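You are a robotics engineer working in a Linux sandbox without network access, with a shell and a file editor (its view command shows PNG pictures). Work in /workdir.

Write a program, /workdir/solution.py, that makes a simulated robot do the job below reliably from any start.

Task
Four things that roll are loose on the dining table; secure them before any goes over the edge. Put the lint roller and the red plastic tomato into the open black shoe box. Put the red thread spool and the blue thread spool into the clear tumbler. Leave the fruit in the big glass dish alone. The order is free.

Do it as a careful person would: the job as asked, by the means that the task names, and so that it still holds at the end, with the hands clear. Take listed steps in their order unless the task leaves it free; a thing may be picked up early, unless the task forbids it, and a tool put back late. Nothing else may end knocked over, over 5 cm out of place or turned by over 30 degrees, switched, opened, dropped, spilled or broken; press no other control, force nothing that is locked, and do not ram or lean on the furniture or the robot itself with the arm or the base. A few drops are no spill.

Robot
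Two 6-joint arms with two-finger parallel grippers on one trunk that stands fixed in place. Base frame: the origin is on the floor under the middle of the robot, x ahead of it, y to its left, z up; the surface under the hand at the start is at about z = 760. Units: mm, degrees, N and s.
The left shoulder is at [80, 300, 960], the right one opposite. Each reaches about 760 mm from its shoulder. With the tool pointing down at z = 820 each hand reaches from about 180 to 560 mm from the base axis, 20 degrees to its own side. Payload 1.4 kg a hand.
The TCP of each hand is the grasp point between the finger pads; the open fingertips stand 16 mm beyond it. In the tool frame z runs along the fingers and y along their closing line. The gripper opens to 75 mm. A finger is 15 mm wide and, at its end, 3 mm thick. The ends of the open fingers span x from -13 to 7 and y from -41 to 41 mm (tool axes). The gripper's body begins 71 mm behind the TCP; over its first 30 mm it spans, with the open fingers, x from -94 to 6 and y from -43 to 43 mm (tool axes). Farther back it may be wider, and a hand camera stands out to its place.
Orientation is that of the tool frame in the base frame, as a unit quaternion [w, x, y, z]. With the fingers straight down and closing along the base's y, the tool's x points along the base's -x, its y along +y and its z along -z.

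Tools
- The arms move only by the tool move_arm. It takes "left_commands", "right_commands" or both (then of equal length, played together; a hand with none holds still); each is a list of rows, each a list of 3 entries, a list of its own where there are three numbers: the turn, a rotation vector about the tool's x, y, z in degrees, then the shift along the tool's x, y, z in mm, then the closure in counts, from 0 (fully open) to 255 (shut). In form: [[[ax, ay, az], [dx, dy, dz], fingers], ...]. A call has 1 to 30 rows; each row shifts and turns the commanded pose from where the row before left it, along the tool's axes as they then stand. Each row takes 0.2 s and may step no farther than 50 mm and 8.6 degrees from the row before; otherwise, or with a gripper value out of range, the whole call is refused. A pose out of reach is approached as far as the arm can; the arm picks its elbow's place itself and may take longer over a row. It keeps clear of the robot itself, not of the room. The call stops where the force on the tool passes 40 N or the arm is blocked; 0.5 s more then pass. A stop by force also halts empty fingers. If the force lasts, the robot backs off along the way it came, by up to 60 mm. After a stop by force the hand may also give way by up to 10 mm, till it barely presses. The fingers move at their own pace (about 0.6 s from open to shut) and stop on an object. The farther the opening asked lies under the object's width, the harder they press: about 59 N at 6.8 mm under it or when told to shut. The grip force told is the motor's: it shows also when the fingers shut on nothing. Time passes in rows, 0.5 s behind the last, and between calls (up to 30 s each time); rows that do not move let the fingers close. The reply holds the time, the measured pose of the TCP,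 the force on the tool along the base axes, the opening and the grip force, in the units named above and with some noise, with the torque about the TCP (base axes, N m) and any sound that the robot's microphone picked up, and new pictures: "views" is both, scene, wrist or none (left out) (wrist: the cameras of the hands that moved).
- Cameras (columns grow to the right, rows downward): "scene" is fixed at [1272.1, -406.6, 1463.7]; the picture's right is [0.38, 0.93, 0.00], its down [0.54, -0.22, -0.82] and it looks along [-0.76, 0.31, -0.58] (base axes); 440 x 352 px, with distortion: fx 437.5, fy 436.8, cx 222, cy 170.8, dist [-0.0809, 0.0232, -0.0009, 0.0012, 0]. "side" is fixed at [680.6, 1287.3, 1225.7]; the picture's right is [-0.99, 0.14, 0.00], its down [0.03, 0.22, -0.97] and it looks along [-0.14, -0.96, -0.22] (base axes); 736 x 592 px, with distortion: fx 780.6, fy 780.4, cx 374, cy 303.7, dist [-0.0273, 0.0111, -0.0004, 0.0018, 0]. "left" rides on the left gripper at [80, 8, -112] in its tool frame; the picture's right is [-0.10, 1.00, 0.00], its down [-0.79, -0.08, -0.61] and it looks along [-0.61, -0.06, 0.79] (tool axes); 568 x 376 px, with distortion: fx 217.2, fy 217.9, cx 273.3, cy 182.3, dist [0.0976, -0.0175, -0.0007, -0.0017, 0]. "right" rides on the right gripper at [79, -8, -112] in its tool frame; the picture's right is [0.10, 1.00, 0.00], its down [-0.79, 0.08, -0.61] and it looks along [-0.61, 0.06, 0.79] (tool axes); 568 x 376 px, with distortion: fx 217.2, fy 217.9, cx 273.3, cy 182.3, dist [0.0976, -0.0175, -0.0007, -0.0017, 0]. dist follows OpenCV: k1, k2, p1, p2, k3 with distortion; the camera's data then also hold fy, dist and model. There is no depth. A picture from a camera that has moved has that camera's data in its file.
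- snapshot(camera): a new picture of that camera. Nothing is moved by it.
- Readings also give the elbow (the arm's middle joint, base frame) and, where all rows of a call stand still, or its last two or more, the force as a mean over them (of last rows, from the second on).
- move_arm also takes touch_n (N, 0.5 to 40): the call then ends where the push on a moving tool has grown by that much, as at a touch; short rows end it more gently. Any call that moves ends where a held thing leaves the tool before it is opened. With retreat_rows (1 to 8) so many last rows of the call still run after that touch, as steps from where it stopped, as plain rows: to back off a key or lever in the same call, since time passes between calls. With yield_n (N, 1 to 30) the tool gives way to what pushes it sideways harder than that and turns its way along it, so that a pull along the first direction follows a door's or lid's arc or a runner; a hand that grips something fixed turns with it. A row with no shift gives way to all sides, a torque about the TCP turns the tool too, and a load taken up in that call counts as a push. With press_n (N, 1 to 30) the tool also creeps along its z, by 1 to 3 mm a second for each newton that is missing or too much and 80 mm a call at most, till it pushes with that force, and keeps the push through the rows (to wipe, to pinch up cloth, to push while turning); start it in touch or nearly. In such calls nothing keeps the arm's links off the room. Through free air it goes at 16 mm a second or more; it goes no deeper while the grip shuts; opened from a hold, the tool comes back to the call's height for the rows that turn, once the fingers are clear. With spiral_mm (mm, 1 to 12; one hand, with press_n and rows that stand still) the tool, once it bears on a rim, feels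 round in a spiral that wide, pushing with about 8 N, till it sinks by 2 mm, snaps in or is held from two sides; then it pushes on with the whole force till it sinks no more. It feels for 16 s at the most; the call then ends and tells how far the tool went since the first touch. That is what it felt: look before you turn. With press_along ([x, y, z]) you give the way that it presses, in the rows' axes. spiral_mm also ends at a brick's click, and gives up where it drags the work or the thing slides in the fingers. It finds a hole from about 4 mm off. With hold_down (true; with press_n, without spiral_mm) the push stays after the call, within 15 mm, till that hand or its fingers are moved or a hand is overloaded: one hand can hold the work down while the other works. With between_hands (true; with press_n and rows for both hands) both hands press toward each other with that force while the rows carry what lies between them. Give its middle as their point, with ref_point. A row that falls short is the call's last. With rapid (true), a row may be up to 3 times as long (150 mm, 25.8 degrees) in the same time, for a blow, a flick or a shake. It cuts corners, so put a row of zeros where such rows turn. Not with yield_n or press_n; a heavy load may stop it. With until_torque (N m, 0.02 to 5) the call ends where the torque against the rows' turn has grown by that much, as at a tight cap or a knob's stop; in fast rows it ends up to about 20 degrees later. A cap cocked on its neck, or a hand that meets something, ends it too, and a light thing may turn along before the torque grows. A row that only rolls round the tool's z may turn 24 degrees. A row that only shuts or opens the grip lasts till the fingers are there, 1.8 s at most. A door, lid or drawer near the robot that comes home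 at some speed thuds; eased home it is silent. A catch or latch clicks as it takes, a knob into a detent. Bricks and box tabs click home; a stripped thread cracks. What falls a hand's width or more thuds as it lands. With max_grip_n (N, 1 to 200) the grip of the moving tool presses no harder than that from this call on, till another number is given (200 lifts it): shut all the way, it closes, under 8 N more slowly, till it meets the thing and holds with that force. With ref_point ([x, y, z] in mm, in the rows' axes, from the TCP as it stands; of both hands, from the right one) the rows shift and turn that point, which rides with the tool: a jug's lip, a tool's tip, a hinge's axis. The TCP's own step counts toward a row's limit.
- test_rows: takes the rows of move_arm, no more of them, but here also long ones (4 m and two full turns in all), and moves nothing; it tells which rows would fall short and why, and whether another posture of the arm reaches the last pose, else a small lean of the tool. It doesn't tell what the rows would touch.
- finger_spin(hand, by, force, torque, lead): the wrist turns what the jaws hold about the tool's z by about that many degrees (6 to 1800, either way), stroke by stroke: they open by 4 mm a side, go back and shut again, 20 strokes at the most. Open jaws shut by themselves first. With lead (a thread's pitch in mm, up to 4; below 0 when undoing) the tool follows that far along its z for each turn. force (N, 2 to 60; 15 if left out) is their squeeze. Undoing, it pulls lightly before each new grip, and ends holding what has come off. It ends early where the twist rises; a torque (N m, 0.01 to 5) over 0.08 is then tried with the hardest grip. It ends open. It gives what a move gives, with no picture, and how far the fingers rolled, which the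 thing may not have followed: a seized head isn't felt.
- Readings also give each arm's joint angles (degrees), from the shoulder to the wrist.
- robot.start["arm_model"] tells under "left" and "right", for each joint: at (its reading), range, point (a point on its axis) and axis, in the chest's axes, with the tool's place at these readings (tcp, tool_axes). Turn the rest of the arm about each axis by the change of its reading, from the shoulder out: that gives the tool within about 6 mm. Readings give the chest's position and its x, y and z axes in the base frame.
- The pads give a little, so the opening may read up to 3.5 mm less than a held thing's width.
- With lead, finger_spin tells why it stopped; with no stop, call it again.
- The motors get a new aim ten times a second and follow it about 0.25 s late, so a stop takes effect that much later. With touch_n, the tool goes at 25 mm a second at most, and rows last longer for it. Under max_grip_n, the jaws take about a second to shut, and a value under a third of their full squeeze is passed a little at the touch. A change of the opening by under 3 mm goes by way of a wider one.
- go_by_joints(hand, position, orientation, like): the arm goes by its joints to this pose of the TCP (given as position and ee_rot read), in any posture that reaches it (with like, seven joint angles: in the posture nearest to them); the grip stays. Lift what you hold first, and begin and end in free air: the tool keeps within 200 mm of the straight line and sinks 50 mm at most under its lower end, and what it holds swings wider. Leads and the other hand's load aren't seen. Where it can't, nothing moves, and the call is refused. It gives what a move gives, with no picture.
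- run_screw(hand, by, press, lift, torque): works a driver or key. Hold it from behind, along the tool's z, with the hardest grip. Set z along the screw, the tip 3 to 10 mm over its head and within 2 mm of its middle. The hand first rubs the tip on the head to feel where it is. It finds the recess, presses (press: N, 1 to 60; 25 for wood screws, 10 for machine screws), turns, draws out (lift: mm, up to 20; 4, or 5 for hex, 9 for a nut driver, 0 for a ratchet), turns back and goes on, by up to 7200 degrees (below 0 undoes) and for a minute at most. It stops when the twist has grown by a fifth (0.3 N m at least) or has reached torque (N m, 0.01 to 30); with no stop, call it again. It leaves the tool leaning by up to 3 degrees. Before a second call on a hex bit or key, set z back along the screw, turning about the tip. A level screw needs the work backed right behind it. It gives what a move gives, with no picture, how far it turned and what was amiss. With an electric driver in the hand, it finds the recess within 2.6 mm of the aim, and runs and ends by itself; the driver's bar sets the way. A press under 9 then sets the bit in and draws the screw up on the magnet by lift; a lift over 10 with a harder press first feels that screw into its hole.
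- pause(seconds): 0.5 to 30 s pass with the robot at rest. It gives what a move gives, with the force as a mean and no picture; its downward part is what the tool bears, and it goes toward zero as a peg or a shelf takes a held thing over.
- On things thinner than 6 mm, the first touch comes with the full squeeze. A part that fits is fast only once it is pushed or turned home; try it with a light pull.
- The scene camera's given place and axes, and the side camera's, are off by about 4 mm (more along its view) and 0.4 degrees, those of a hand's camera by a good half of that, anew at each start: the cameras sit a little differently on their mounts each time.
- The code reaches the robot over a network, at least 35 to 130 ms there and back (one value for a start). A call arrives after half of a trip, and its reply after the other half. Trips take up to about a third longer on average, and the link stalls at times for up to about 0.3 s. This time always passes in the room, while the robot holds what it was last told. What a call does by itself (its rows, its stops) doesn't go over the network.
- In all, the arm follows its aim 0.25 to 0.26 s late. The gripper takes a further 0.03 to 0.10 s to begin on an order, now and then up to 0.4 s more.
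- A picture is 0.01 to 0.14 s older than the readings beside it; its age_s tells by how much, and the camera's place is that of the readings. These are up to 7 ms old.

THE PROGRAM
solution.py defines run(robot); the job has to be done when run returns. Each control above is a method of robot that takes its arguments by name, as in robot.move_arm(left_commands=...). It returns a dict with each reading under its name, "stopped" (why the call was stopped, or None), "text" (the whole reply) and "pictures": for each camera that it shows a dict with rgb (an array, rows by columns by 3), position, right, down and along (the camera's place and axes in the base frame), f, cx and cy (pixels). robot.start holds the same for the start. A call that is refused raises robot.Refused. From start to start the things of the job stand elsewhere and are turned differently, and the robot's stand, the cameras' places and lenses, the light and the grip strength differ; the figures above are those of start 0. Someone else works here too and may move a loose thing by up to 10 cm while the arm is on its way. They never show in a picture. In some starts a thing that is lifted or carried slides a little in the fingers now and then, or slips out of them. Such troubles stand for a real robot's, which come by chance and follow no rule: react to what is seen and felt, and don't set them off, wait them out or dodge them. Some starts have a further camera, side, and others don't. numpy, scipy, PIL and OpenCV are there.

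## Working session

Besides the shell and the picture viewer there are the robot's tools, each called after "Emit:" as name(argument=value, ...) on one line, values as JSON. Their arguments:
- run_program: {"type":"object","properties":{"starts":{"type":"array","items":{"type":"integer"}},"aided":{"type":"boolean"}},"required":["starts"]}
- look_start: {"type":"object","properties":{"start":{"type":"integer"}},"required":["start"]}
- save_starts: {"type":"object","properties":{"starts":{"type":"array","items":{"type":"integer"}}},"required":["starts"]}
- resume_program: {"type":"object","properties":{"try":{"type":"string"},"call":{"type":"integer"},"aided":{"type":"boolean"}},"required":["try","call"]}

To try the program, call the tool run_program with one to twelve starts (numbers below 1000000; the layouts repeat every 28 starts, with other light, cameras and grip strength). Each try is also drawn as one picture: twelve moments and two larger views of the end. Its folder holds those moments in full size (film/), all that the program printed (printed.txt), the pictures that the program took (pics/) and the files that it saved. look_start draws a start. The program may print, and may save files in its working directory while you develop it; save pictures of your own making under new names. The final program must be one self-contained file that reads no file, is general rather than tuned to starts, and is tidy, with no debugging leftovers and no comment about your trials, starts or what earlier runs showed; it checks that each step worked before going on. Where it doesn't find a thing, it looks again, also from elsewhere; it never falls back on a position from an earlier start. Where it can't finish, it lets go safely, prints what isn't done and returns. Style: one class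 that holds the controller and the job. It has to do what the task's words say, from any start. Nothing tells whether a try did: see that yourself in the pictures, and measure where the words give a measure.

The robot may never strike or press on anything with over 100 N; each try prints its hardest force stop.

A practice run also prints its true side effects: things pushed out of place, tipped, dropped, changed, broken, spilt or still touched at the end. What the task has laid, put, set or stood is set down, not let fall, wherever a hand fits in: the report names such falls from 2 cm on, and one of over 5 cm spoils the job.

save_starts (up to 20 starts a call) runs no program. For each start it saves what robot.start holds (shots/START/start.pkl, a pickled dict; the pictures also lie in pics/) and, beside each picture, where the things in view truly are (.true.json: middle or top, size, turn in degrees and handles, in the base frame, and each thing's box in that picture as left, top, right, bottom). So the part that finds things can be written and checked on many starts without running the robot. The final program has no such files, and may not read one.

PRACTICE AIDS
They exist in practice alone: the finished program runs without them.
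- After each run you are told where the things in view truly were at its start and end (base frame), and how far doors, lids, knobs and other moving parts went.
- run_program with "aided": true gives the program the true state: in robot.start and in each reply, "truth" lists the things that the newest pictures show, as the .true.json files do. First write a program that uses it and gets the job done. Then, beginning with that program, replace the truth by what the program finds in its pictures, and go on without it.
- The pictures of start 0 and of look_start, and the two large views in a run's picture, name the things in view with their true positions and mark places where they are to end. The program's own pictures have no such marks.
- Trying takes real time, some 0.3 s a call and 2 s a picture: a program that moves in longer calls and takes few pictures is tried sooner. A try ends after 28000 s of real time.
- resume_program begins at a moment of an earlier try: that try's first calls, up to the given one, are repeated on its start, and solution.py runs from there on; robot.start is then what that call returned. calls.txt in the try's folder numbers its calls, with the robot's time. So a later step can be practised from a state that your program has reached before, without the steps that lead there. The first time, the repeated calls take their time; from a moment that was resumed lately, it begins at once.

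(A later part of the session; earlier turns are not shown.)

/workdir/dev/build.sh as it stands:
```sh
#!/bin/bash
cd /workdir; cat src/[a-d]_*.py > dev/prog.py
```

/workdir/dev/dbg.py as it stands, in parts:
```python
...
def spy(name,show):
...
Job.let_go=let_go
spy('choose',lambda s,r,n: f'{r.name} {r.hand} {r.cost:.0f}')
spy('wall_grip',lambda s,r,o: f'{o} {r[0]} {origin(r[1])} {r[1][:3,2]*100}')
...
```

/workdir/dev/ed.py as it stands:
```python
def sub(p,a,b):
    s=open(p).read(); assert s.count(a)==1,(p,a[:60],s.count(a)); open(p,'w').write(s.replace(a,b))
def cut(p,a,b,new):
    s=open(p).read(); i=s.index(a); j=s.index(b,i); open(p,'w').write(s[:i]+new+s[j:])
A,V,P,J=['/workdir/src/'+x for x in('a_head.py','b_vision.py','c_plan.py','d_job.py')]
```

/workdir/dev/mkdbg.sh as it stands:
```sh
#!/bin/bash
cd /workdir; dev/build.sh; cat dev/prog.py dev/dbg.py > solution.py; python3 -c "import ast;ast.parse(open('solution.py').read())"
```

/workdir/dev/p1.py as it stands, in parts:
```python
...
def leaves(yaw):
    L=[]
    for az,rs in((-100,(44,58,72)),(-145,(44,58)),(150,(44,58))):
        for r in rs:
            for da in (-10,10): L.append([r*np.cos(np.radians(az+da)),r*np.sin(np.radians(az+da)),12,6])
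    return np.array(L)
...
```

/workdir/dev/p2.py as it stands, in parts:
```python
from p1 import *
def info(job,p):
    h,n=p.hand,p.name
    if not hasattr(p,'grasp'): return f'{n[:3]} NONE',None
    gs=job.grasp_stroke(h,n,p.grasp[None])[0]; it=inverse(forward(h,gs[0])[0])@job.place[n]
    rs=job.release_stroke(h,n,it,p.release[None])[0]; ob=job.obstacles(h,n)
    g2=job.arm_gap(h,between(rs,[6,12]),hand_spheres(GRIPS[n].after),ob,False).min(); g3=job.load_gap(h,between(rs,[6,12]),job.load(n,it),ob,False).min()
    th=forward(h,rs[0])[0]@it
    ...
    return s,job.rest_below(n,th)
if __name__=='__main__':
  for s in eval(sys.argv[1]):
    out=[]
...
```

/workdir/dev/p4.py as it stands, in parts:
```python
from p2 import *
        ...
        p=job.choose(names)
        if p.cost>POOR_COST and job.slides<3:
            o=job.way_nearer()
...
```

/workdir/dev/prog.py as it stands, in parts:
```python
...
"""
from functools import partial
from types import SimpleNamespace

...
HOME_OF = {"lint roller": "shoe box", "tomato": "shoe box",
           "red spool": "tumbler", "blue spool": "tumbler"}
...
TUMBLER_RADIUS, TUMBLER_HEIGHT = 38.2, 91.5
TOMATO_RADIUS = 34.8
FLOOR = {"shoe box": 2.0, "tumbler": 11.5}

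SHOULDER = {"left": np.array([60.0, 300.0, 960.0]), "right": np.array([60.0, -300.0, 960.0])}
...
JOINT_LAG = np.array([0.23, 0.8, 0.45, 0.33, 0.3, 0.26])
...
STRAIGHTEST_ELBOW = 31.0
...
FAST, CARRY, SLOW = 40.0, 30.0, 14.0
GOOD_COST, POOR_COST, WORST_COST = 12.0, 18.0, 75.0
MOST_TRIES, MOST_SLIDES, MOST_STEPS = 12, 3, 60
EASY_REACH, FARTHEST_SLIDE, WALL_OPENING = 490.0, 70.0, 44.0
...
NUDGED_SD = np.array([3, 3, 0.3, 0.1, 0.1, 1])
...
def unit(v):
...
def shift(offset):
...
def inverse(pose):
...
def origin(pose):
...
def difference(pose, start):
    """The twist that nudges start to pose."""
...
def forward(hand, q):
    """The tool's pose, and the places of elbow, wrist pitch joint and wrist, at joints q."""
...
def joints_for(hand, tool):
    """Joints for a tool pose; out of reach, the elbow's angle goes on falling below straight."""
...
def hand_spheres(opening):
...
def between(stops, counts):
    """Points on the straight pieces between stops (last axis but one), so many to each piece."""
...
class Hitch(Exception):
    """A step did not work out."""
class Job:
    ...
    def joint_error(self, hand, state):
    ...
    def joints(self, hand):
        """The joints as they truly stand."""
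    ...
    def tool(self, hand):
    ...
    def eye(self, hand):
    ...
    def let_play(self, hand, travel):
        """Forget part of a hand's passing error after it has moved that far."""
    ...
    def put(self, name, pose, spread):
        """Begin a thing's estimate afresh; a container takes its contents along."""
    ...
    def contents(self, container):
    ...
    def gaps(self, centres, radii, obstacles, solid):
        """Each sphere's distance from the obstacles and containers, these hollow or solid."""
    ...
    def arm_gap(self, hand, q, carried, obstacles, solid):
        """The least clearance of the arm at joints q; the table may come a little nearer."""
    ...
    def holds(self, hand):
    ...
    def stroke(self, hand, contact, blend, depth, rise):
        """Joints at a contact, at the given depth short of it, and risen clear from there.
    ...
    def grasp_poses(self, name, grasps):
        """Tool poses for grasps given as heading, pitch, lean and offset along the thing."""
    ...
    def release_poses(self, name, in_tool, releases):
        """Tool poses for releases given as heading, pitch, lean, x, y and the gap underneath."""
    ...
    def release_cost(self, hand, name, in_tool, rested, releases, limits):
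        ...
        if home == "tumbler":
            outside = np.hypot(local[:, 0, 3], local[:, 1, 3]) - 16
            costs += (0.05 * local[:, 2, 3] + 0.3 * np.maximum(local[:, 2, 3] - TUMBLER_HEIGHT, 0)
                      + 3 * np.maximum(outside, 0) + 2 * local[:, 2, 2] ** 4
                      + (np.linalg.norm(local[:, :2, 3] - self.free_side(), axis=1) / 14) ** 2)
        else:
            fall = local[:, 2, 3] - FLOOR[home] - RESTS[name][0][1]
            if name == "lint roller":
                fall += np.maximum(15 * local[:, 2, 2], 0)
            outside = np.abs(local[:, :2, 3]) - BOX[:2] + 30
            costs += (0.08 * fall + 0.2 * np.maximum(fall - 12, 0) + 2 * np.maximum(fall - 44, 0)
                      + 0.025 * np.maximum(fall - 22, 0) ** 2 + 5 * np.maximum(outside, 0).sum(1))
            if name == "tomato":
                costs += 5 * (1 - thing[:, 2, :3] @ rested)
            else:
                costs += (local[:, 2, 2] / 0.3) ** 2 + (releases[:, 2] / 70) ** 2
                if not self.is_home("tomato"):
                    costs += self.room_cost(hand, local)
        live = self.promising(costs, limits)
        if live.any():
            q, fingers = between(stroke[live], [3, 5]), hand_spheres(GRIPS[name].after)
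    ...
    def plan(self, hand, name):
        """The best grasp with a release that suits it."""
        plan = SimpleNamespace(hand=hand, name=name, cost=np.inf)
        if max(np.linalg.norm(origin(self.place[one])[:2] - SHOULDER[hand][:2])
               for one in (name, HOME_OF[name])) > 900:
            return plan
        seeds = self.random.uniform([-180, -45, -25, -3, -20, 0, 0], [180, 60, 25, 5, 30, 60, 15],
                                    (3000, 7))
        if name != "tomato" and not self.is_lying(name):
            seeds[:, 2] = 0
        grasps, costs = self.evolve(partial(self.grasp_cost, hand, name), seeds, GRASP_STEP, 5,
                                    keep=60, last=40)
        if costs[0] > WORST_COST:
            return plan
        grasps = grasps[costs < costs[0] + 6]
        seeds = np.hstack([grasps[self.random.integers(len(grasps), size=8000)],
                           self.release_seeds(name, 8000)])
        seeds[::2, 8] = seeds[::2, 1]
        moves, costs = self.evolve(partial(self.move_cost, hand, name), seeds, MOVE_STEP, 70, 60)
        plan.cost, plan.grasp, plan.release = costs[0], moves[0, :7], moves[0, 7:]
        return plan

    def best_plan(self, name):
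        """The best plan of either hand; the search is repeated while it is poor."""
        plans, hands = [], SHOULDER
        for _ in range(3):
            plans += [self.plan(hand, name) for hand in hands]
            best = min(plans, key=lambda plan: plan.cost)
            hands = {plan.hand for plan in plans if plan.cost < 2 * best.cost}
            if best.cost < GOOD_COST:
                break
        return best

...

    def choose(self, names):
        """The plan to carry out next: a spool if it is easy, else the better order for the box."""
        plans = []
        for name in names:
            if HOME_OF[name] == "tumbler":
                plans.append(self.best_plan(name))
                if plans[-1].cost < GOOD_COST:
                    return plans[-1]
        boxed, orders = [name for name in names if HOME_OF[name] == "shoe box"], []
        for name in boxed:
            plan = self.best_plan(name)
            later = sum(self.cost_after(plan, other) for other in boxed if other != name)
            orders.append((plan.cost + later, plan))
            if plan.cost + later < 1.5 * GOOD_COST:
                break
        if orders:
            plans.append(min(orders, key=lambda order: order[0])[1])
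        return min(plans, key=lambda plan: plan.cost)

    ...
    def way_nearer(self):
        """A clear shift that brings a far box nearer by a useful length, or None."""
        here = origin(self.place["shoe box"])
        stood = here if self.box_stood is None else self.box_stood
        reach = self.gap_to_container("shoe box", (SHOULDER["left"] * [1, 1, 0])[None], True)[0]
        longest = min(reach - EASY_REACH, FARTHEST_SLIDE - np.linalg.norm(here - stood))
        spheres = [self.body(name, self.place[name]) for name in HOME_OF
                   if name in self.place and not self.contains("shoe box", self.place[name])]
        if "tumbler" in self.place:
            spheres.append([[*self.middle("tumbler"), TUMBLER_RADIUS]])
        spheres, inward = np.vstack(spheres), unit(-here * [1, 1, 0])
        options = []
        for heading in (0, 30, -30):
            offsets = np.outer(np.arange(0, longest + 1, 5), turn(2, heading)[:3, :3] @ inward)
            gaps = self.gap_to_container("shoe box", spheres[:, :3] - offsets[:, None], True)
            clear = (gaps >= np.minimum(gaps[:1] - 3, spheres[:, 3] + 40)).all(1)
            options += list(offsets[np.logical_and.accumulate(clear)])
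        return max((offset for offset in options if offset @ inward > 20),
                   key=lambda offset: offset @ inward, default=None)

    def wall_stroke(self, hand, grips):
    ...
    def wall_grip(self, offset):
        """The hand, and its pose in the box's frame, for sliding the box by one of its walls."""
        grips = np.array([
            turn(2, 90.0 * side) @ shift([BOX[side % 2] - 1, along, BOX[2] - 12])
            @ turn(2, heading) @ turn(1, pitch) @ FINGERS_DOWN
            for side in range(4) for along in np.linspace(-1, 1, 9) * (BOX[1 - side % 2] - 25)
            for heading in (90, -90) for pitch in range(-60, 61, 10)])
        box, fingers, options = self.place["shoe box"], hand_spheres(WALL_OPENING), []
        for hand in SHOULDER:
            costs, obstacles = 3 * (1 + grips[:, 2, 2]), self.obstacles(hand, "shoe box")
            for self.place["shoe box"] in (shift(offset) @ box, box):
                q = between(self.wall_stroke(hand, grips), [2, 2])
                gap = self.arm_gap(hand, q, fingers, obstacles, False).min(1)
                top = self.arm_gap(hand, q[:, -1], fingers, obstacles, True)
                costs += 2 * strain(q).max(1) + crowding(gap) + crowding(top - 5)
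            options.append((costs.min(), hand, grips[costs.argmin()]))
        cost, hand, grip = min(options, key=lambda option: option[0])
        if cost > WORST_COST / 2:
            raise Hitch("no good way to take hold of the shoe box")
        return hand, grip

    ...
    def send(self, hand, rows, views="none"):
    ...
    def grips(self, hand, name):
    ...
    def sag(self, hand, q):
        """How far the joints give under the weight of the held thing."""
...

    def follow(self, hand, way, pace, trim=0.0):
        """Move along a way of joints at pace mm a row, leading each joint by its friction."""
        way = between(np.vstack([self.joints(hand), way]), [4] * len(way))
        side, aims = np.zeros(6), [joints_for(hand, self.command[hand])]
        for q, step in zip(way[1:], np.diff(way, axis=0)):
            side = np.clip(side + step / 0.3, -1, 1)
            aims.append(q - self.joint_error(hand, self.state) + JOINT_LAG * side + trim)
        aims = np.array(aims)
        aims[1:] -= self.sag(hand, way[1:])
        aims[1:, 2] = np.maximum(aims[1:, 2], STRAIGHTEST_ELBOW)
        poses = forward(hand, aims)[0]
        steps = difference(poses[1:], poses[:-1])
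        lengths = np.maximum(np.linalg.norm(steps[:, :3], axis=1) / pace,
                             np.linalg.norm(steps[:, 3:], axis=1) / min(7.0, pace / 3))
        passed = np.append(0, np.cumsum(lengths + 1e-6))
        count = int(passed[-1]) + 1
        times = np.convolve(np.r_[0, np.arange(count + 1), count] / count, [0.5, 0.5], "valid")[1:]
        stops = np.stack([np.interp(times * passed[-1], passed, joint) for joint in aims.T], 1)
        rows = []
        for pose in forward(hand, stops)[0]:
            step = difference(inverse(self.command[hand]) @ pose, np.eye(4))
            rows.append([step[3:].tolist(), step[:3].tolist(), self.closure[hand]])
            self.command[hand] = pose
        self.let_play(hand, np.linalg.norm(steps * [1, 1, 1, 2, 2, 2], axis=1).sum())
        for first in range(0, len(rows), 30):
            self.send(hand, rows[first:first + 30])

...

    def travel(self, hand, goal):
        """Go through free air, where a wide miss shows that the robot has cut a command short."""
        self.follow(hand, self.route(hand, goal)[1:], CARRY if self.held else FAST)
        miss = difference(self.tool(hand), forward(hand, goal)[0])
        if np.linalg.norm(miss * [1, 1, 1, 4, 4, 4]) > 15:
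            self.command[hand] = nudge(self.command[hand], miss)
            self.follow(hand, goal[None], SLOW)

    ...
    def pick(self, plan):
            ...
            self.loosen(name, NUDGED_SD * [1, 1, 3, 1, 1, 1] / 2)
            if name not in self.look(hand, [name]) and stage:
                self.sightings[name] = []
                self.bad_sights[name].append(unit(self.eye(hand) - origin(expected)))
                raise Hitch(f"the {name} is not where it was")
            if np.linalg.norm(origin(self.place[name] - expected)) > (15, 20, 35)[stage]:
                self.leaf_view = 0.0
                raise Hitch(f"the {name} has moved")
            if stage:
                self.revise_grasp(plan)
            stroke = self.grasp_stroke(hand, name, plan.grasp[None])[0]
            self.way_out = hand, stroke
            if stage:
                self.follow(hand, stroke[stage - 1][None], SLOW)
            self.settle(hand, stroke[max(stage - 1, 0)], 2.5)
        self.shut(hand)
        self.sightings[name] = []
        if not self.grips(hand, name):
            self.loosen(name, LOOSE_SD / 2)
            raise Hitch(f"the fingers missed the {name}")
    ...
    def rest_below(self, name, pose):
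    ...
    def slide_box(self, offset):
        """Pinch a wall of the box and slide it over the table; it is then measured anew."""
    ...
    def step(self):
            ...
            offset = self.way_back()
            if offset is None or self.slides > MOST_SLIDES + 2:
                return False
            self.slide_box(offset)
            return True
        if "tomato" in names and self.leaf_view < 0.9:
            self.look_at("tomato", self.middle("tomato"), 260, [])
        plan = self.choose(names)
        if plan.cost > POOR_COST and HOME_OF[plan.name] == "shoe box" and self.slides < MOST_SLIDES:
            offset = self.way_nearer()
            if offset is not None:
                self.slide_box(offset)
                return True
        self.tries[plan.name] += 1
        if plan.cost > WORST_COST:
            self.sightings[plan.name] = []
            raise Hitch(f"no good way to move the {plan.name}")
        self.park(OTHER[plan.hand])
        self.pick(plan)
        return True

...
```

```bash
cd /workdir/dev; export OMP_NUM_THREADS=1; cat > e1.py <<'E'
from ed import *
sub(A,'from functools import partial\n','from contextlib import contextmanager\nfrom functools import partial\n')
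sub(A,'GOOD_COST, POOR_COST, WORST_COST = 12.0, 18.0, 75.0','SLIDE_COST, GOOD_COST, POOR_COST, WORST_COST = 5.0, 12.0, 16.0, 75.0')
sub(A,'TOMATO_RADIUS = 34.8\n','TOMATO_RADIUS, LEAFY_OFFSET = 34.8, 23.0\n')
sub(P,'''                fall += np.maximum(15 * local[:, 2, 2], 0)
''','''                fall += np.maximum(15 * local[:, 2, 2], 0)
            else:
                leafy_side = unit(self.leaves[:, :3].sum(0) * [1, 1, 0])
                fall += np.maximum(LEAFY_OFFSET * local[:, 2, :3] @ leafy_side, 0)
''')
sub(P,'2 * np.maximum(fall - 44, 0)','2 * np.maximum(fall - 40, 0)')
sub(P,'plan = SimpleNamespace(hand=hand, name=name, cost=np.inf)','plan = SimpleNamespace(hand=hand, name=name, cost=np.inf, slide=np.zeros(3))')
cut(P,'    def best_plan(self','    def choose(self','''    @contextmanager
    def supposing(self, places):
        """Plan as if things stood at these places."""
        kept, self.place = self.place, {**self.place, **places}
        try:
            yield
        finally:
            self.place = kept

    def slid(self, offset):
        """The places of the box and its contents after a slide."""
        return {name: shift(offset) @ self.place[name]
                for name in ("shoe box", *self.contents("shoe box"))}

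    def direct_plan(self, name):
        """The best plan of either hand; the search is repeated while it is poor."""
        plans, hands = [], SHOULDER
        for _ in range(3):
            plans += [self.plan(hand, name) for hand in hands]
            best = min(plans, key=lambda plan: plan.cost)
            hands = {plan.hand for plan in plans if plan.cost < 2 * best.cost}
            if best.cost < GOOD_COST:
                break
        return best

    def best_plan(self, name):
        """The best plan, which may begin by drawing a far box nearer."""
        plan = self.direct_plan(name)
        if plan.cost > POOR_COST and HOME_OF[name] == "shoe box" and self.slides < MOST_SLIDES:
            offset = self.way_nearer()
            if offset.any():
                with self.supposing(self.slid(offset)):
                    nearer = self.direct_plan(name)
                nearer.cost, nearer.slide = nearer.cost + SLIDE_COST, offset
                return nearer if nearer.cost < plan.cost else plan
        return plan

    def cost_after(self, plan, name):
        """What moving another thing would cost once the plan is carried out."""
        if plan.cost > WORST_COST:
            return np.inf
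        in_tool = inverse(self.grasp_poses(plan.name, plan.grasp[None])[0]) @ self.place[plan.name]
        with self.supposing(self.slid(plan.slide)):
            released = self.release_poses(plan.name, in_tool, plan.release[None])[0] @ in_tool
            self.place[plan.name] = self.rest_below(plan.name, released)
            return min(self.best_plan(name).cost, WORST_COST)

''')
sub(P,'by a useful length, or None."""','by a useful length, or else zero."""')
sub(P,'np.minimum(gaps[:1] - 3, spheres[:, 3] + 40)).all(1)','np.minimum(gaps[:1] - 3, spheres[:, 3] + room)).all(1)')
sub(P,'''        options = []
        for heading in (0, 30, -30):''','''        options, room = [], np.minimum(1.4 * spheres[:, 3], 35)
        for heading in (0, 30, -30):''')
sub(P,'''offset @ inward > 20),
                   key=lambda offset: offset @ inward, default=None)''','''offset @ inward > 19),
                   key=lambda offset: offset @ inward, default=np.zeros(3))''')
sub(P,'''        box, fingers, options = self.place["shoe box"], hand_spheres(WALL_OPENING), []
''','''        fingers, options = hand_spheres(WALL_OPENING), []
''')
sub(P,'''            for self.place["shoe box"] in (shift(offset) @ box, box):
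                q = between(self.wall_stroke(hand, grips), [2, 2])
                gap = self.arm_gap(hand, q, fingers, obstacles, False).min(1)
                top = self.arm_gap(hand, q[:, -1], fingers, obstacles, True)
''','''            for places in ({}, self.slid(offset)):
                with self.supposing(places):
                    q = between(self.wall_stroke(hand, grips), [2, 2])
                    obstacles = self.obstacles(hand, "shoe box")
                    gap = self.arm_gap(hand, q, fingers, obstacles, False).min(1)
                    top = self.arm_gap(hand, q[:, -1], fingers, obstacles, True)
''')
sub(P,'costs, obstacles = 3 * (1 + grips[:, 2, 2]), self.obstacles(hand, "shoe box")','costs = 3 * (1 + grips[:, 2, 2])')
cut(J,'        if plan.cost > POOR_COST and HOME_OF','        self.tries[plan.name] += 1','''        if plan.slide.any():
            self.slide_box(plan.slide)
            return True
''')
cut(J,'    def follow(self','    def travel(self','''    def aim(self, hand, stops):
        """Command these joint readings, one to a row."""
        rows = []
        for pose in forward(hand, stops)[0]:
            step = difference(inverse(self.command[hand]) @ pose, np.eye(4))
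            rows.append([step[3:].tolist(), step[:3].tolist(), self.closure[hand]])
            self.command[hand] = pose
        for first in range(0, len(rows), 30):
            self.send(hand, rows[first:first + 30])

    def follow(self, hand, way, pace):
        """Move along a way of joints at pace mm a row, leading each joint by its friction."""
        way = between(np.vstack([self.joints(hand), way]), [4] * len(way))
        side, aims = np.zeros(6), [joints_for(hand, self.command[hand])]
        for q, step in zip(way[1:], np.diff(way, axis=0)):
            side = np.clip(side + step / 0.3, -1, 1)
            aims.append(q - self.joint_error(hand, self.state) + JOINT_LAG * side)
        aims = np.array(aims)
        aims[1:] -= self.sag(hand, way[1:])
        aims[1:, 2] = np.maximum(aims[1:, 2], STRAIGHTEST_ELBOW)
        poses = forward(hand, aims)[0]
        steps = difference(poses[1:], poses[:-1])
        lengths = np.maximum(np.linalg.norm(steps[:, :3], axis=1) / pace,
                             np.linalg.norm(steps[:, 3:], axis=1) / min(7.0, pace / 3))
        passed = np.append(0, np.cumsum(lengths + 1e-6))
        count = int(passed[-1]) + 1
        times = np.convolve(np.r_[0, np.arange(count + 1), count] / count, [0.5, 0.5], "valid")[1:]
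        self.let_play(hand, np.linalg.norm(steps * [1, 1, 1, 2, 2, 2], axis=1).sum())
        self.aim(hand, np.stack([np.interp(times * passed[-1], passed, joint)
                                 for joint in aims.T], 1))

    def settle(self, hand, goal, tolerance):
        """Correct what friction has left of the way to the goal."""
        for _ in range(5):
            miss = difference(self.tool(hand), forward(hand, goal)[0])
            if np.linalg.norm(miss[:3]) < tolerance and np.linalg.norm(miss[3:]) < 1.5:
                return
            if np.linalg.norm(miss[:3]) > 25:
                if self.holds(hand):
                    self.caution[self.held.name] = min(self.caution[self.held.name] + 2, 6)
                raise Hitch("the arm is held up")
            steps = np.outer([0.5, 1], np.clip(goal - self.joints(hand), -0.8, 0.8))
            aims = joints_for(hand, self.command[hand]) + steps
            aims[:, 2] = np.maximum(aims[:, 2], STRAIGHTEST_ELBOW)
            self.aim(hand, aims)

''')
sub(J,'''            if stage:
                self.follow(hand, stroke[stage - 1][None], SLOW)
            self.settle(hand, stroke[max(stage - 1, 0)], 2.5)
''','''            goal = stroke[max(stage - 1, 0)]
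            if np.linalg.norm(origin(forward(hand, goal)[0] - self.tool(hand))) > 6:
                self.follow(hand, goal[None], SLOW)
            self.settle(hand, goal, 2.5)
''')
sub('dbg.py',"spy('choose',lambda s,r,n: f'{r.name} {r.hand} {r.cost:.0f}')","spy('choose',lambda s,r,n: f'{r.name} {r.hand} {r.cost:.0f} {r.slide}')\nspy('aim',lambda s,r,h,st: f'{origin(s.tool(h))}' if len(st)==2 else None)")
cut('p4.py','        if p.cost>POOR','        t,rest','''        if p.slide.any():
                o=p.slide; h,g=job.wall_grip(o); job.slides+=1
                if job.box_stood is None: job.box_stood=origin(job.place['shoe box'])
                out.append(f'[c{p.cost:.0f} slide {o[:2].round()} {h[0]}]')
                job.put('shoe box',shift(o)@job.place['shoe box'],NUDGED_SD); continue
''')
E
python3 e1.py; ./build.sh; (timeout 570 python3 p4.py "[10,17,2,15]" > p3_0.txt &  timeout 570 python3 p4.py "[3,18,19,11]" > p3_38.txt; wait); cat p3_0.txt p3_38.txt
```

```text
10 [c26 slide [-21.  14.] r] | lin r c23 f31 g4/9 | [c18 slide [-45.   1.] l] | tom l c13 f26 g8/10 t69 174s
17 lin r c11 f21 g7/16 | [c16 slide [-70.   3.] r] | tom l c12 f20 g9/9 t65 88s
2 tom l c12 f23 g8/21 t47 | [c14 slide [-55.  34.] r] | lin r c8 f21 g9/8 t5 69s
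15 lin l c10 f23 g7/12 t0 | tom l c11 f22 g10/9 t63 59s
3 lin l c32 f33 g5/7 t26 | [c12 slide [-70.  -3.] l] | tom l c10 f12 g10/10 t21 74s
18 lin l c23 f35 g6/9 | [c10 slide [-70.  -4.] l] | tom l c5 f9 g17/13 t83 73s
19 lin l c12 f26 g7/11 | tom l c13 f23 g10/10 t49 51s
11 lin l c24 f36 g5/9 | tom l c11 f23 g8/9 t75 45s
```

```bash
cd /workdir; dev/mkdbg.sh
```

```text
(no output)
```

Emit:
run_program(starts=[31,9,11,14,15,16,18,19], aided=true)

```text
start 31: the program ran to its end; ended at 304 s after 156 calls; force stops 0; side effects: lint roller was let fall 3 cm into its place; picture: runs/010_start31/film.png
truly, at the start (base frame, mm): thread spool middle [553.0, -27.0, 781.0], turned 87.0 degrees; tumbler middle [735.0, -166.0, 806.0], turned 22.0 degrees; thread spool middle [534.0, -310.0, 781.0], turned -155.0 degrees; plastic tomato middle [478.0, 370.0, 796.0], turned 89.0 degrees; shoe box middle [771.0, 29.0, 818.0], turned 3.0 degrees; lint roller middle [501.0, 136.0, 785.0], turned -63.0 degrees; roll of the lint roller middle [524.0, 91.0, 785.0], turned to 0.0 degrees (shut 0.0, open 360.0); remote control middle [560.0, -640.0, 769.0], turned -10.0 degrees
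truly, at the end (base frame, mm): thread spool middle [752.0, -165.0, 793.0], turned 98.0 degrees; tumbler middle [735.0, -166.0, 806.0], turned 23.0 degrees; thread spool middle [722.0, -166.0, 793.0], turned -10.0 degrees; plastic tomato middle [699.0, 19.0, 800.0], turned 47.0 degrees; shoe box middle [766.0, 29.0, 818.0], turned 1.0 degrees; lint roller middle [734.0, 3.0, 789.0], turned 36.0 degrees; remote control middle [560.0, -640.0, 769.0], turned -10.0 degrees
truly, parts that move: roll of the lint roller turns from 0 (shut) to 360 (open) degrees: 0 at the start, -0.5 to 26.8 on the way, 25.8 at the end
release red  r at [ 724.8 -168.   849.9] tilt 62
release blue r at [ 727.4 -168.   849.5] tilt 42
release lint l at [698.9  10.4 822.1] tilt 27
slid [-69.9  -2.7   0. ]
release toma l at [620.   23.8 813.8] tilt 74
slid [66.4  0.4 -0. ]
Done: all four things were seen in their containers.
calls 157 pics 57 t 304.4

start 9: the program ran to its end; ended at 219 s after 117 calls; force stops 0; side effects: none; picture: runs/010_start9/film.png
truly, at the start (base frame, mm): thread spool middle [383.0, -175.0, 781.0], turned -94.0 degrees; tumbler middle [563.0, -195.0, 806.0], turned -101.0 degrees; thread spool middle [422.0, -355.0, 781.0], turned 37.0 degrees; plastic tomato middle [414.0, 414.0, 796.0], turned 2.0 degrees; shoe box middle [591.0, 19.0, 818.0], turned 174.0 degrees; lint roller middle [385.0, 81.0, 785.0], turned 88.0 degrees; roll of the lint roller middle [387.0, 132.0, 785.0], turned to 0.0 degrees (shut 0.0, open 360.0); remote control middle [460.0, -690.0, 769.0], turned -10.0 degrees
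truly, at the end (base frame, mm): thread spool middle [563.0, -179.0, 793.0], turned -76.0 degrees; tumbler middle [563.0, -195.0, 806.0], turned -101.0 degrees; thread spool middle [569.0, -209.0, 793.0], turned -38.0 degrees; plastic tomato middle [530.0, 9.0, 800.0], turned 135.0 degrees; shoe box middle [591.0, 19.0, 818.0], turned 174.0 degrees; lint roller middle [600.0, 23.0, 789.0], turned 144.0 degrees
truly, parts that move: roll of the lint roller turns from 0 (shut) to 360 (open) degrees: 0 at the start, -0.7 to 0 on the way, -0.5 at the end
release red  r at [ 564.2 -193.5  851.4] tilt 60
release blue r at [ 568.6 -195.1  849.4] tilt 52
release lint r at [601.3  26.6 794.2] tilt -2
release toma l at [528.5  -7.6 803.7] tilt 78
Done: all four things were seen in their containers.
calls 118 pics 43 t 219.2

start 11: the program ran to its end; ended at 301 s after 137 calls; force stops 0; side effects: none; picture: runs/010_start11/film.png
truly, at the start (base frame, mm): thread spool middle [493.0, -61.0, 781.0], turned 8.0 degrees; tumbler middle [660.0, -158.0, 806.0], turned 152.0 degrees; thread spool middle [526.0, -126.0, 781.0], turned 19.0 degrees; plastic tomato middle [428.0, 383.0, 796.0], turned -151.0 degrees; shoe box middle [755.0, 141.0, 818.0], turned -126.0 degrees; lint roller middle [542.0, 158.0, 785.0], turned -88.0 degrees; roll of the lint roller middle [544.0, 107.0, 785.0], turned to 0.0 degrees (shut 0.0, open 360.0); remote control middle [510.0, -640.0, 769.0], turned -10.0 degrees
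truly, at the end (base frame, mm): thread spool middle [673.0, -159.0, 793.0], turned -109.0 degrees; tumbler middle [660.0, -158.0, 806.0], turned 152.0 degrees; thread spool middle [648.0, -146.0, 793.0], turned 100.0 degrees; plastic tomato middle [723.0, 79.0, 800.0], turned 122.0 degrees; shoe box middle [748.0, 132.0, 818.0], turned -125.0 degrees; lint roller middle [765.0, 106.0, 789.0], turned 85.0 degrees; remote control middle [510.0, -640.0, 769.0], turned -10.0 degrees
truly, parts that move: roll of the lint roller turns from 0 (shut) to 360 (open) degrees: 0 at the start, -2.6 to 8.6 on the way, 8.6 at the end
Hitch: the red spool is not where it was
release red  r at [ 653.9 -161.8  850.4] tilt 59
release blue r at [ 658.  -156.   850.9] tilt 57
Hitch: stopped: stopped in row 6 (left hand): the held thing left the tool; the commanded pose is now the measured one
release lint l at [740.4 119.7 824. ] tilt -22
release toma l at [705.   70.9 806.2] tilt 85
Done: all four things were seen in their containers.
calls 138 pics 52 t 300.9

start 14: the program ran to its end; ended at 263 s after 142 calls; force stops 0; side effects: none; picture: runs/010_start14/film.png
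truly, at the start (base frame, mm): thread spool middle [450.0, -173.0, 781.0], turned 23.0 degrees; tumbler middle [675.0, -178.0, 806.0], turned -90.0 degrees; thread spool middle [540.0, -381.0, 781.0], turned 113.0 degrees; plastic tomato middle [439.0, 449.0, 796.0], turned -132.0 degrees; shoe box middle [718.0, 118.0, 818.0], turned -53.0 degrees; lint roller middle [432.0, 16.0, 785.0], turned -47.0 degrees; roll of the lint roller middle [467.0, -21.0, 785.0], turned to 0.0 degrees (shut 0.0, open 360.0); remote control middle [510.0, -690.0, 769.0], turned -10.0 degrees
truly, at the end (base frame, mm): thread spool middle [674.0, -189.0, 786.0], turned 83.0 degrees; tumbler middle [675.0, -178.0, 806.0], turned -90.0 degrees; thread spool middle [681.0, -173.0, 797.0], turned 107.0 degrees; plastic tomato middle [675.0, 147.0, 800.0], turned 179.0 degrees; shoe box middle [718.0, 118.0, 818.0], turned -53.0 degrees; lint roller middle [740.0, 121.0, 789.0], turned -50.0 degrees
truly, parts that move: roll of the lint roller turns from 0 (shut) to 360 (open) degrees: 0 at the start, -2.1 to 0.1 on the way, -1.9 at the end
release red  r at [ 671.2 -180.3  851. ] tilt 54
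release blue r at [ 669.9 -175.9  852.2] tilt 49
release lint l at [734.8 125.3 793.2] tilt 11
Hitch: the blue spool has moved
release toma l at [661.6 127.7 805.3] tilt 80
Done: all four things were seen in their containers.
calls 143 pics 53 t 262.9

start 15: the program ran to its end; ended at 399 s after 166 calls; force stops 0; side effects: none; picture: runs/010_start15/film.png
truly, at the start (base frame, mm): thread spool middle [549.0, -197.0, 781.0], turned 136.0 degrees; tumbler middle [477.0, -281.0, 806.0], turned -71.0 degrees; thread spool middle [460.0, -414.0, 781.0], turned 105.0 degrees; plastic tomato middle [417.0, 212.0, 796.0], turned 41.0 degrees; shoe box middle [729.0, -1.0, 818.0], turned 171.0 degrees; lint roller middle [459.0, 19.0, 785.0], turned 111.0 degrees; roll of the lint roller middle [441.0, 67.0, 785.0], turned to 0.0 degrees (shut 0.0, open 360.0)
truly, at the end (base frame, mm): thread spool middle [475.0, -269.0, 786.0], turned 97.0 degrees; tumbler middle [477.0, -281.0, 806.0], turned -71.0 degrees; thread spool middle [482.0, -292.0, 808.0], turned 64.0 degrees; plastic tomato middle [673.0, 35.0, 800.0], turned 150.0 degrees; shoe box middle [731.0, 3.0, 818.0], turned 172.0 degrees; lint roller middle [782.0, -18.0, 789.0], turned -157.0 degrees
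truly, parts that move: roll of the lint roller turns from 0 (shut) to 360 (open) degrees: 0 at the start, -26.2 to 18.1 on the way, -25.4 at the end
release red  r at [ 468.1 -284.1  832.8] tilt 81
release blue r at [ 478.9 -283.8  841.1] tilt 63
release toma l at [665.4  13.9 801.4] tilt 82
Hitch: the lint roller has moved
slid [-51.8  30.3   0. ]
release lint l at [734.5   7.9 814.2] tilt 20
slid [ 49.5 -28.7   0. ]
Done: all four things were seen in their containers.
calls 167 pics 57 t 399.0

start 16: the program ran to its end; ended at 248 s after 130 calls; force stops 0; side effects: none; picture: runs/010_start16/film.png
truly, at the start (base frame, mm): thread spool middle [434.0, -192.0, 781.0], turned -36.0 degrees; tumbler middle [685.0, -99.0, 806.0], turned -22.0 degrees; thread spool middle [593.0, -131.0, 781.0], turned -23.0 degrees; plastic tomato middle [465.0, 489.0, 796.0], turned -105.0 degrees; shoe box middle [755.0, 97.0, 818.0], turned -167.0 degrees; lint roller middle [439.0, 21.0, 785.0], turned -133.0 degrees; roll of the lint roller middle [404.0, -16.0, 785.0], turned to 0.0 degrees (shut 0.0, open 360.0); remote control middle [510.0, -640.0, 769.0], turned -10.0 degrees
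truly, at the end (base frame, mm): thread spool middle [691.0, -106.0, 786.0], turned -68.0 degrees; tumbler middle [685.0, -99.0, 806.0], turned -22.0 degrees; thread spool middle [684.0, -81.0, 793.0], turned -5.0 degrees; plastic tomato middle [749.0, 144.0, 800.0], turned 89.0 degrees; shoe box middle [754.0, 102.0, 818.0], turned -168.0 degrees; lint roller middle [748.0, 54.0, 789.0], turned -162.0 degrees; remote control middle [510.0, -640.0, 769.0], turned -10.0 degrees
truly, parts that move: roll of the lint roller turns from 0 (shut) to 360 (open) degrees: 0 at the start, -11.8 to 1.3 on the way, -11.8 at the end
release red  r at [689.1 -91.7 852.7] tilt 55
release blue r at [684.1 -93.  850.4] tilt 61
release lint l at [738.6  76.8 796.6] tilt 12
release toma l at [727.1 144.8 803.6] tilt 56
Done: all four things were seen in their containers.
calls 131 pics 48 t 248.4

start 18: the program ran to its end; ended at 242 s after 119 calls; force stops 0; side effects: plastic tomato was let fall 3 cm into its place; picture: runs/010_start18/film.png
truly, at the start (base frame, mm): thread spool middle [574.0, -117.0, 781.0], turned -129.0 degrees; tumbler middle [579.0, -340.0, 806.0], turned 80.0 degrees; thread spool middle [511.0, -104.0, 781.0], turned -150.0 degrees; plastic tomato middle [521.0, 379.0, 796.0], turned -169.0 degrees; shoe box middle [757.0, 41.0, 818.0], turned -11.0 degrees; lint roller middle [537.0, 71.0, 785.0], turned -95.0 degrees; roll of the lint roller middle [533.0, 20.0, 785.0], turned to 0.0 degrees (shut 0.0, open 360.0); remote control middle [560.0, -690.0, 769.0], turned -10.0 degrees
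truly, at the end (base frame, mm): thread spool middle [561.0, -341.0, 793.0], turned -133.0 degrees; tumbler middle [579.0, -340.0, 806.0], turned 80.0 degrees; thread spool middle [590.0, -341.0, 793.0], turned -174.0 degrees; plastic tomato middle [770.0, 92.0, 802.0], turned 58.0 degrees; shoe box middle [756.0, 50.0, 818.0], turned -13.0 degrees; lint roller middle [722.0, 46.0, 789.0], turned -157.0 degrees
truly, parts that move: roll of the lint roller turns from 0 (shut) to 360 (open) degrees: 0 at the start, -6 to 0.1 on the way, -3.4 at the end
release red  r at [ 564.1 -346.3  835.4] tilt 72
release blue r at [ 580.6 -345.5  840.5] tilt 65
release lint l at [704.4  33.8 826.3] tilt -22
release toma l at [735.8  94.1 825. ] tilt 62
Done: all four things were seen in their containers.
calls 120 pics 44 t 242.1

start 19: the program ran to its end; ended at 262 s after 126 calls; force stops 0; side effects: none; picture: runs/010_start19/film.png
truly, at the start (base frame, mm): thread spool middle [518.0, -77.0, 781.0], turned -179.0 degrees; tumbler middle [757.0, -290.0, 806.0], turned 136.0 degrees; thread spool middle [596.0, -244.0, 781.0], turned 121.0 degrees; plastic tomato middle [489.0, 355.0, 796.0], turned 41.0 degrees; shoe box middle [760.0, 75.0, 818.0], turned -179.0 degrees; lint roller middle [486.0, 57.0, 785.0], turned 52.0 degrees; roll of the lint roller middle [518.0, 97.0, 785.0], turned to 0.0 degrees (shut 0.0, open 360.0); remote control middle [560.0, -690.0, 769.0], turned -10.0 degrees
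truly, at the end (base frame, mm): thread spool middle [765.0, -285.0, 793.0], turned -135.0 degrees; tumbler middle [757.0, -290.0, 806.0], turned 136.0 degrees; thread spool middle [743.0, -294.0, 834.0], turned 76.0 degrees; plastic tomato middle [722.0, 105.0, 800.0], turned -12.0 degrees; shoe box middle [758.0, 86.0, 818.0], turned 180.0 degrees; lint roller middle [738.0, 52.0, 789.0], turned -161.0 degrees
truly, parts that move: roll of the lint roller turns from 0 (shut) to 360 (open) degrees: 0 at the start, -8.4 to 0.1 on the way, -8.4 at the end
Hitch: the red spool has moved
release red  r at [ 761.  -284.   852.5] tilt 55
release blue r at [ 760.4 -285.9  851.1] tilt 51
release lint l at [736.1  67.2 814.7] tilt -5
release toma l at [726.8 127.2 814.7] tilt 49
Done: all four things were seen in their containers.
calls 127 pics 49 t 261.8
```

```bash
cd /workdir/dev; export OMP_NUM_THREADS=1; python3 an.py 010 | cut -c1-105 | grep -v "\] pick [a-z ]* err" | awk '!/roller moved|tomato moved/ || /\[ *-?[0-9]+\. +-?[0-9]+\. +-[1-9][0-9]\.\]/' 
```

```text
== 010_start11
[17]  red spool moved [16..17] [-51. -24.   0.] to [442. -85. 781.] yaw 9.0
[17]  !! red spool est [491.6 -61.3 782.2] true [442. -85. 781.]
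[19] pick HITCH the red spool is not where it was
[30]  red spool moved [29..30] [-3.  0.  1.] to [439. -85. 782.] yaw 9.0
[40] release red  r at [ 653.9 -161.8  850.4] tilt 59
[41]  red spool moved [40..41] [ 17.  -2. -59.] to [ 669. -160.  793.] yaw -109.0
[65] release blue r at [ 658.  -156.   850.9] tilt 57
[66]  blue spool moved [65..66] [-12.   2. -14.] to [ 645. -154.  837.] yaw 78.0
[68]  red spool moved [67..68] [4. 0. 0.] to [ 673. -159.  793.] yaw -109.0
[68]  blue spool moved [67..68] [  3.   8. -44.] to [ 648. -146.  793.] yaw 100.0
[79] STOP stopped in row 6 (left hand): the held thing left the tool; the commanded pose is now the measu
[79] aim HITCH stopped: stopped in row 6 (left hand): the held thing left the tool; the commanded pose is
[79] follow HITCH stopped: stopped in row 6 (left hand): the held thing left the tool; the commanded pose
[79] pick HITCH stopped: stopped in row 6 (left hand): the held thing left the tool; the commanded pose i
[110] release lint l at [740.4 119.7 824. ] tilt -22
[111]  lint roller moved [110..111] [ 28.  -7. -34.] to [771. 112. 789.] yaw 85.0
[111]  !! lint roller est [740.4 119.7 787. ] true [771. 112. 789.]
[113]  shoe box moved [112..113] [-7. -9.  0.] to [748. 132. 818.] yaw -125.0
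[132] release toma l at [705.   70.9 806.2] tilt 85
[133]  tomato moved [132..133] [  4.   2. -20.] to [723.  79. 800.] yaw 122.0
== 010_start14
[39] release red  r at [ 671.2 -180.3  851. ] tilt 54
[40]  red spool moved [39..40] [  0.  -7. -63.] to [ 673. -186.  786.] yaw 94.0
[70] release blue r at [ 669.9 -175.9  852.2] tilt 49
[71]  red spool moved [70..71] [ 1. -3.  0.] to [ 674. -189.  786.] yaw 83.0
[71]  blue spool moved [70..71] [  8.   2. -55.] to [ 681. -173.  797.] yaw 107.0
[92]  !! tumbler est [ 424.6 -326.5  759.9] true [ 675. -178.  806.]
[92]  !! red spool est [ 426.8 -329.1  784.6] true [ 674. -189.  786.]
[92]  !! blue spool est [ 373.2 -323.1  815.2] true [ 681. -173.  797.]
[101] release lint l at [734.8 125.3 793.2] tilt 11
[112] pick HITCH the blue spool has moved
[137] release toma l at [661.6 127.7 805.3] tilt 80
[138]  tomato moved [137..138] [ 10.  -5. -16.] to [675. 147. 800.] yaw 179.0
== 010_start15
[1]  !! lint roller est [427.8 114.5 784.8] true [459.  19. 785.]
[31] release red  r at [ 468.1 -284.1  832.8] tilt 81
[32]  red spool moved [31..32] [  6.   5. -46.] to [ 474. -276.  786.] yaw 96.0
[48]  blue spool moved [47..48] [ 1. -2.  1.] to [ 461. -416.  782.] yaw 105.0
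[58] release blue r at [ 478.9 -283.8  841.1] tilt 63
[59]  red spool moved [58..59] [1. 8. 0.] to [ 475. -269.  786.] yaw 97.0
[59]  blue spool moved [58..59] [  4. -13. -34.] to [ 482. -292.  808.] yaw 64.0
[90] release toma l at [665.4  13.9 801.4] tilt 82
[91]  tomato moved [90..91] [  6.   1. -14.] to [675.  28. 800.] yaw 138.0
[101] pick HITCH the lint roller has moved
[113]  shoe box moved [112..113] [-48.  30.   0.] to [681.  31. 818.] yaw 172.0
[147] release lint l at [734.5   7.9 814.2] tilt 20
[148]  shoe box moved [147..148] [-1. -6.  0.] to [680.  25. 818.] yaw 172.0
[148]  lint roller moved [147..148] [ -4. -11. -22.] to [734.  -2. 789.] yaw -157.0
[159]  shoe box moved [158..159] [ 51. -24.   0.] to [731.   3. 818.] yaw 172.0
== 010_start16
[29] release red  r at [689.1 -91.7 852.7] tilt 55
[30]  red spool moved [29..30] [  7.  -1. -66.] to [ 692. -100.  786.] yaw -69.0
[65] release blue r at [684.1 -93.  850.4] tilt 61
[66]  red spool moved [65..66] [-2. -6.  0.] to [ 691. -106.  786.] yaw -68.0
[66]  blue spool moved [65..66] [  4.  19. -57.] to [684. -81. 793.] yaw -5.0
[71]  !! blue spool est [713.2 -91.5 789.6] true [684. -81. 793.]
[97] release lint l at [738.6  76.8 796.6] tilt 12
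[98]  !! lint roller est [738.6  76.8 787. ] true [750.  49. 789.]
[100]  shoe box moved [99..100] [-1.  5.  0.] to [754. 102. 818.] yaw -168.0
[125] release toma l at [727.1 144.8 803.6] tilt 56
[126]  tomato moved [125..126] [ 12.  12. -18.] to [749. 144. 800.] yaw 89.0
== 010_start18
[1]  !! tumbler est [878.9 571.2 760.2] true [ 579. -340.  806.]
[34] release red  r at [ 564.1 -346.3  835.4] tilt 72
[35]  red spool moved [34..35] [ -7.   0. -42.] to [ 562. -340.  793.] yaw -135.0
[46]  blue spool moved [45..46] [-2.  1.  1.] to [ 509. -103.  782.] yaw -150.0
[58] release blue r at [ 580.6 -345.5  840.5] tilt 65
[59]  blue spool moved [58..59] [  7.  -2. -50.] to [ 590. -341.  793.] yaw -174.0
[87] release lint l at [704.4  33.8 826.3] tilt -22
[88]  shoe box moved [87..88] [-1.  4.  0.] to [756.  45. 818.] yaw -12.0
[88]  lint roller moved [87..88] [ 15.  -4. -38.] to [722.  40. 789.] yaw -156.0
[90]  shoe box moved [89..90] [0. 5. 0.] to [756.  50. 818.] yaw -13.0
[114] release toma l at [735.8  94.1 825. ] tilt 62
[115]  tomato moved [114..115] [ 26.  -1. -35.] to [770.  92. 802.] yaw 58.0
== 010_start19
[1]  !! tumbler est [874.2 597.6 759.9] true [ 757. -290.  806.]
[17]  red spool moved [16..17] [-39.  45.   0.] to [479. -32. 781.] yaw 180.0
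[17]  !! red spool est [522.7 -73.5 782.2] true [479. -32. 781.]
[18] pick HITCH the red spool has moved
[42] release red  r at [ 761.  -284.   852.5] tilt 55
[43]  red spool moved [42..43] [ 12.   1. -57.] to [ 765. -286.  793.] yaw -135.0
[65] release blue r at [ 760.4 -285.9  851.1] tilt 51
[66]  blue spool moved [65..66] [ -9.  -3. -15.] to [ 744. -295.  834.] yaw 80.0
[70]  !! blue spool est [ 784.5 -289.5  801.4] true [ 743. -294.  834.]
[89] release lint l at [736.1  67.2 814.7] tilt -5
[90]  lint roller moved [89..90] [ 11. -25. -25.] to [741.  41. 789.] yaw -159.0
[90]  !! lint roller est [736.1  67.2 787. ] true [741.  41. 789.]
[92]  shoe box moved [91..92] [-1. 11.  0.] to [759.  86. 818.] yaw 180.0
[121] release toma l at [726.8 127.2 814.7] tilt 49
[122]  tomato moved [121..122] [ 15.   1. -17.] to [731. 103. 802.] yaw -11.0
== 010_start31
[40] release red  r at [ 724.8 -168.   849.9] tilt 62
[41]  red spool moved [40..41] [ 12.   3. -56.] to [ 742. -164.  793.] yaw 93.0
[65] release blue r at [ 727.4 -168.   849.5] tilt 42
[66]  red spool moved [65..66] [10. -1.  0.] to [ 752. -165.  793.] yaw 98.0
[66]  blue spool moved [65..66] [-10.   0. -55.] to [ 722. -166.  793.] yaw -10.0
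[88] release lint l at [698.9  10.4 822.1] tilt 27
[89]  lint roller moved [88..89] [ 33. -14. -33.] to [736.   3. 789.] yaw 36.0
[89]  !! lint roller est [698.9  10.4 787. ] true [736.   3. 789.]
[103]  shoe box moved [102..103] [ 1. -3.  0.] to [770.  29. 818.] yaw 2.0
[105]  shoe box moved [104..105] [-67.   3.   0.] to [703.  32. 818.] yaw 2.0
[117]  tomato moved [116..117] [  3.   2. -13.] to [481. 372. 783.] yaw 109.0
[137] release toma l at [620.   23.8 813.8] tilt 74
[138]  tomato moved [137..138] [ -2.   5. -10.] to [637.  14. 801.] yaw 62.0
[149]  shoe box moved [148..149] [63. -3.  0.] to [766.  29. 818.] yaw 1.0
== 010_start9
[31] release red  r at [ 564.2 -193.5  851.4] tilt 60
[32]  red spool moved [31..32] [  5.  15. -58.] to [ 566. -182.  793.] yaw -50.0
[59] release blue r at [ 568.6 -195.1  849.4] tilt 52
[60]  red spool moved [59..60] [-3.  3.  0.] to [ 563. -179.  793.] yaw -76.0
[60]  blue spool moved [59..60] [  6. -15. -57.] to [ 569. -209.  793.] yaw -38.0
[81] release lint r at [601.3  26.6 794.2] tilt -2
[91]  tomato moved [90..91] [ -3.   4. -11.] to [411. 418. 785.] yaw 5.0
[112] release toma l at [528.5  -7.6 803.7] tilt 78
```

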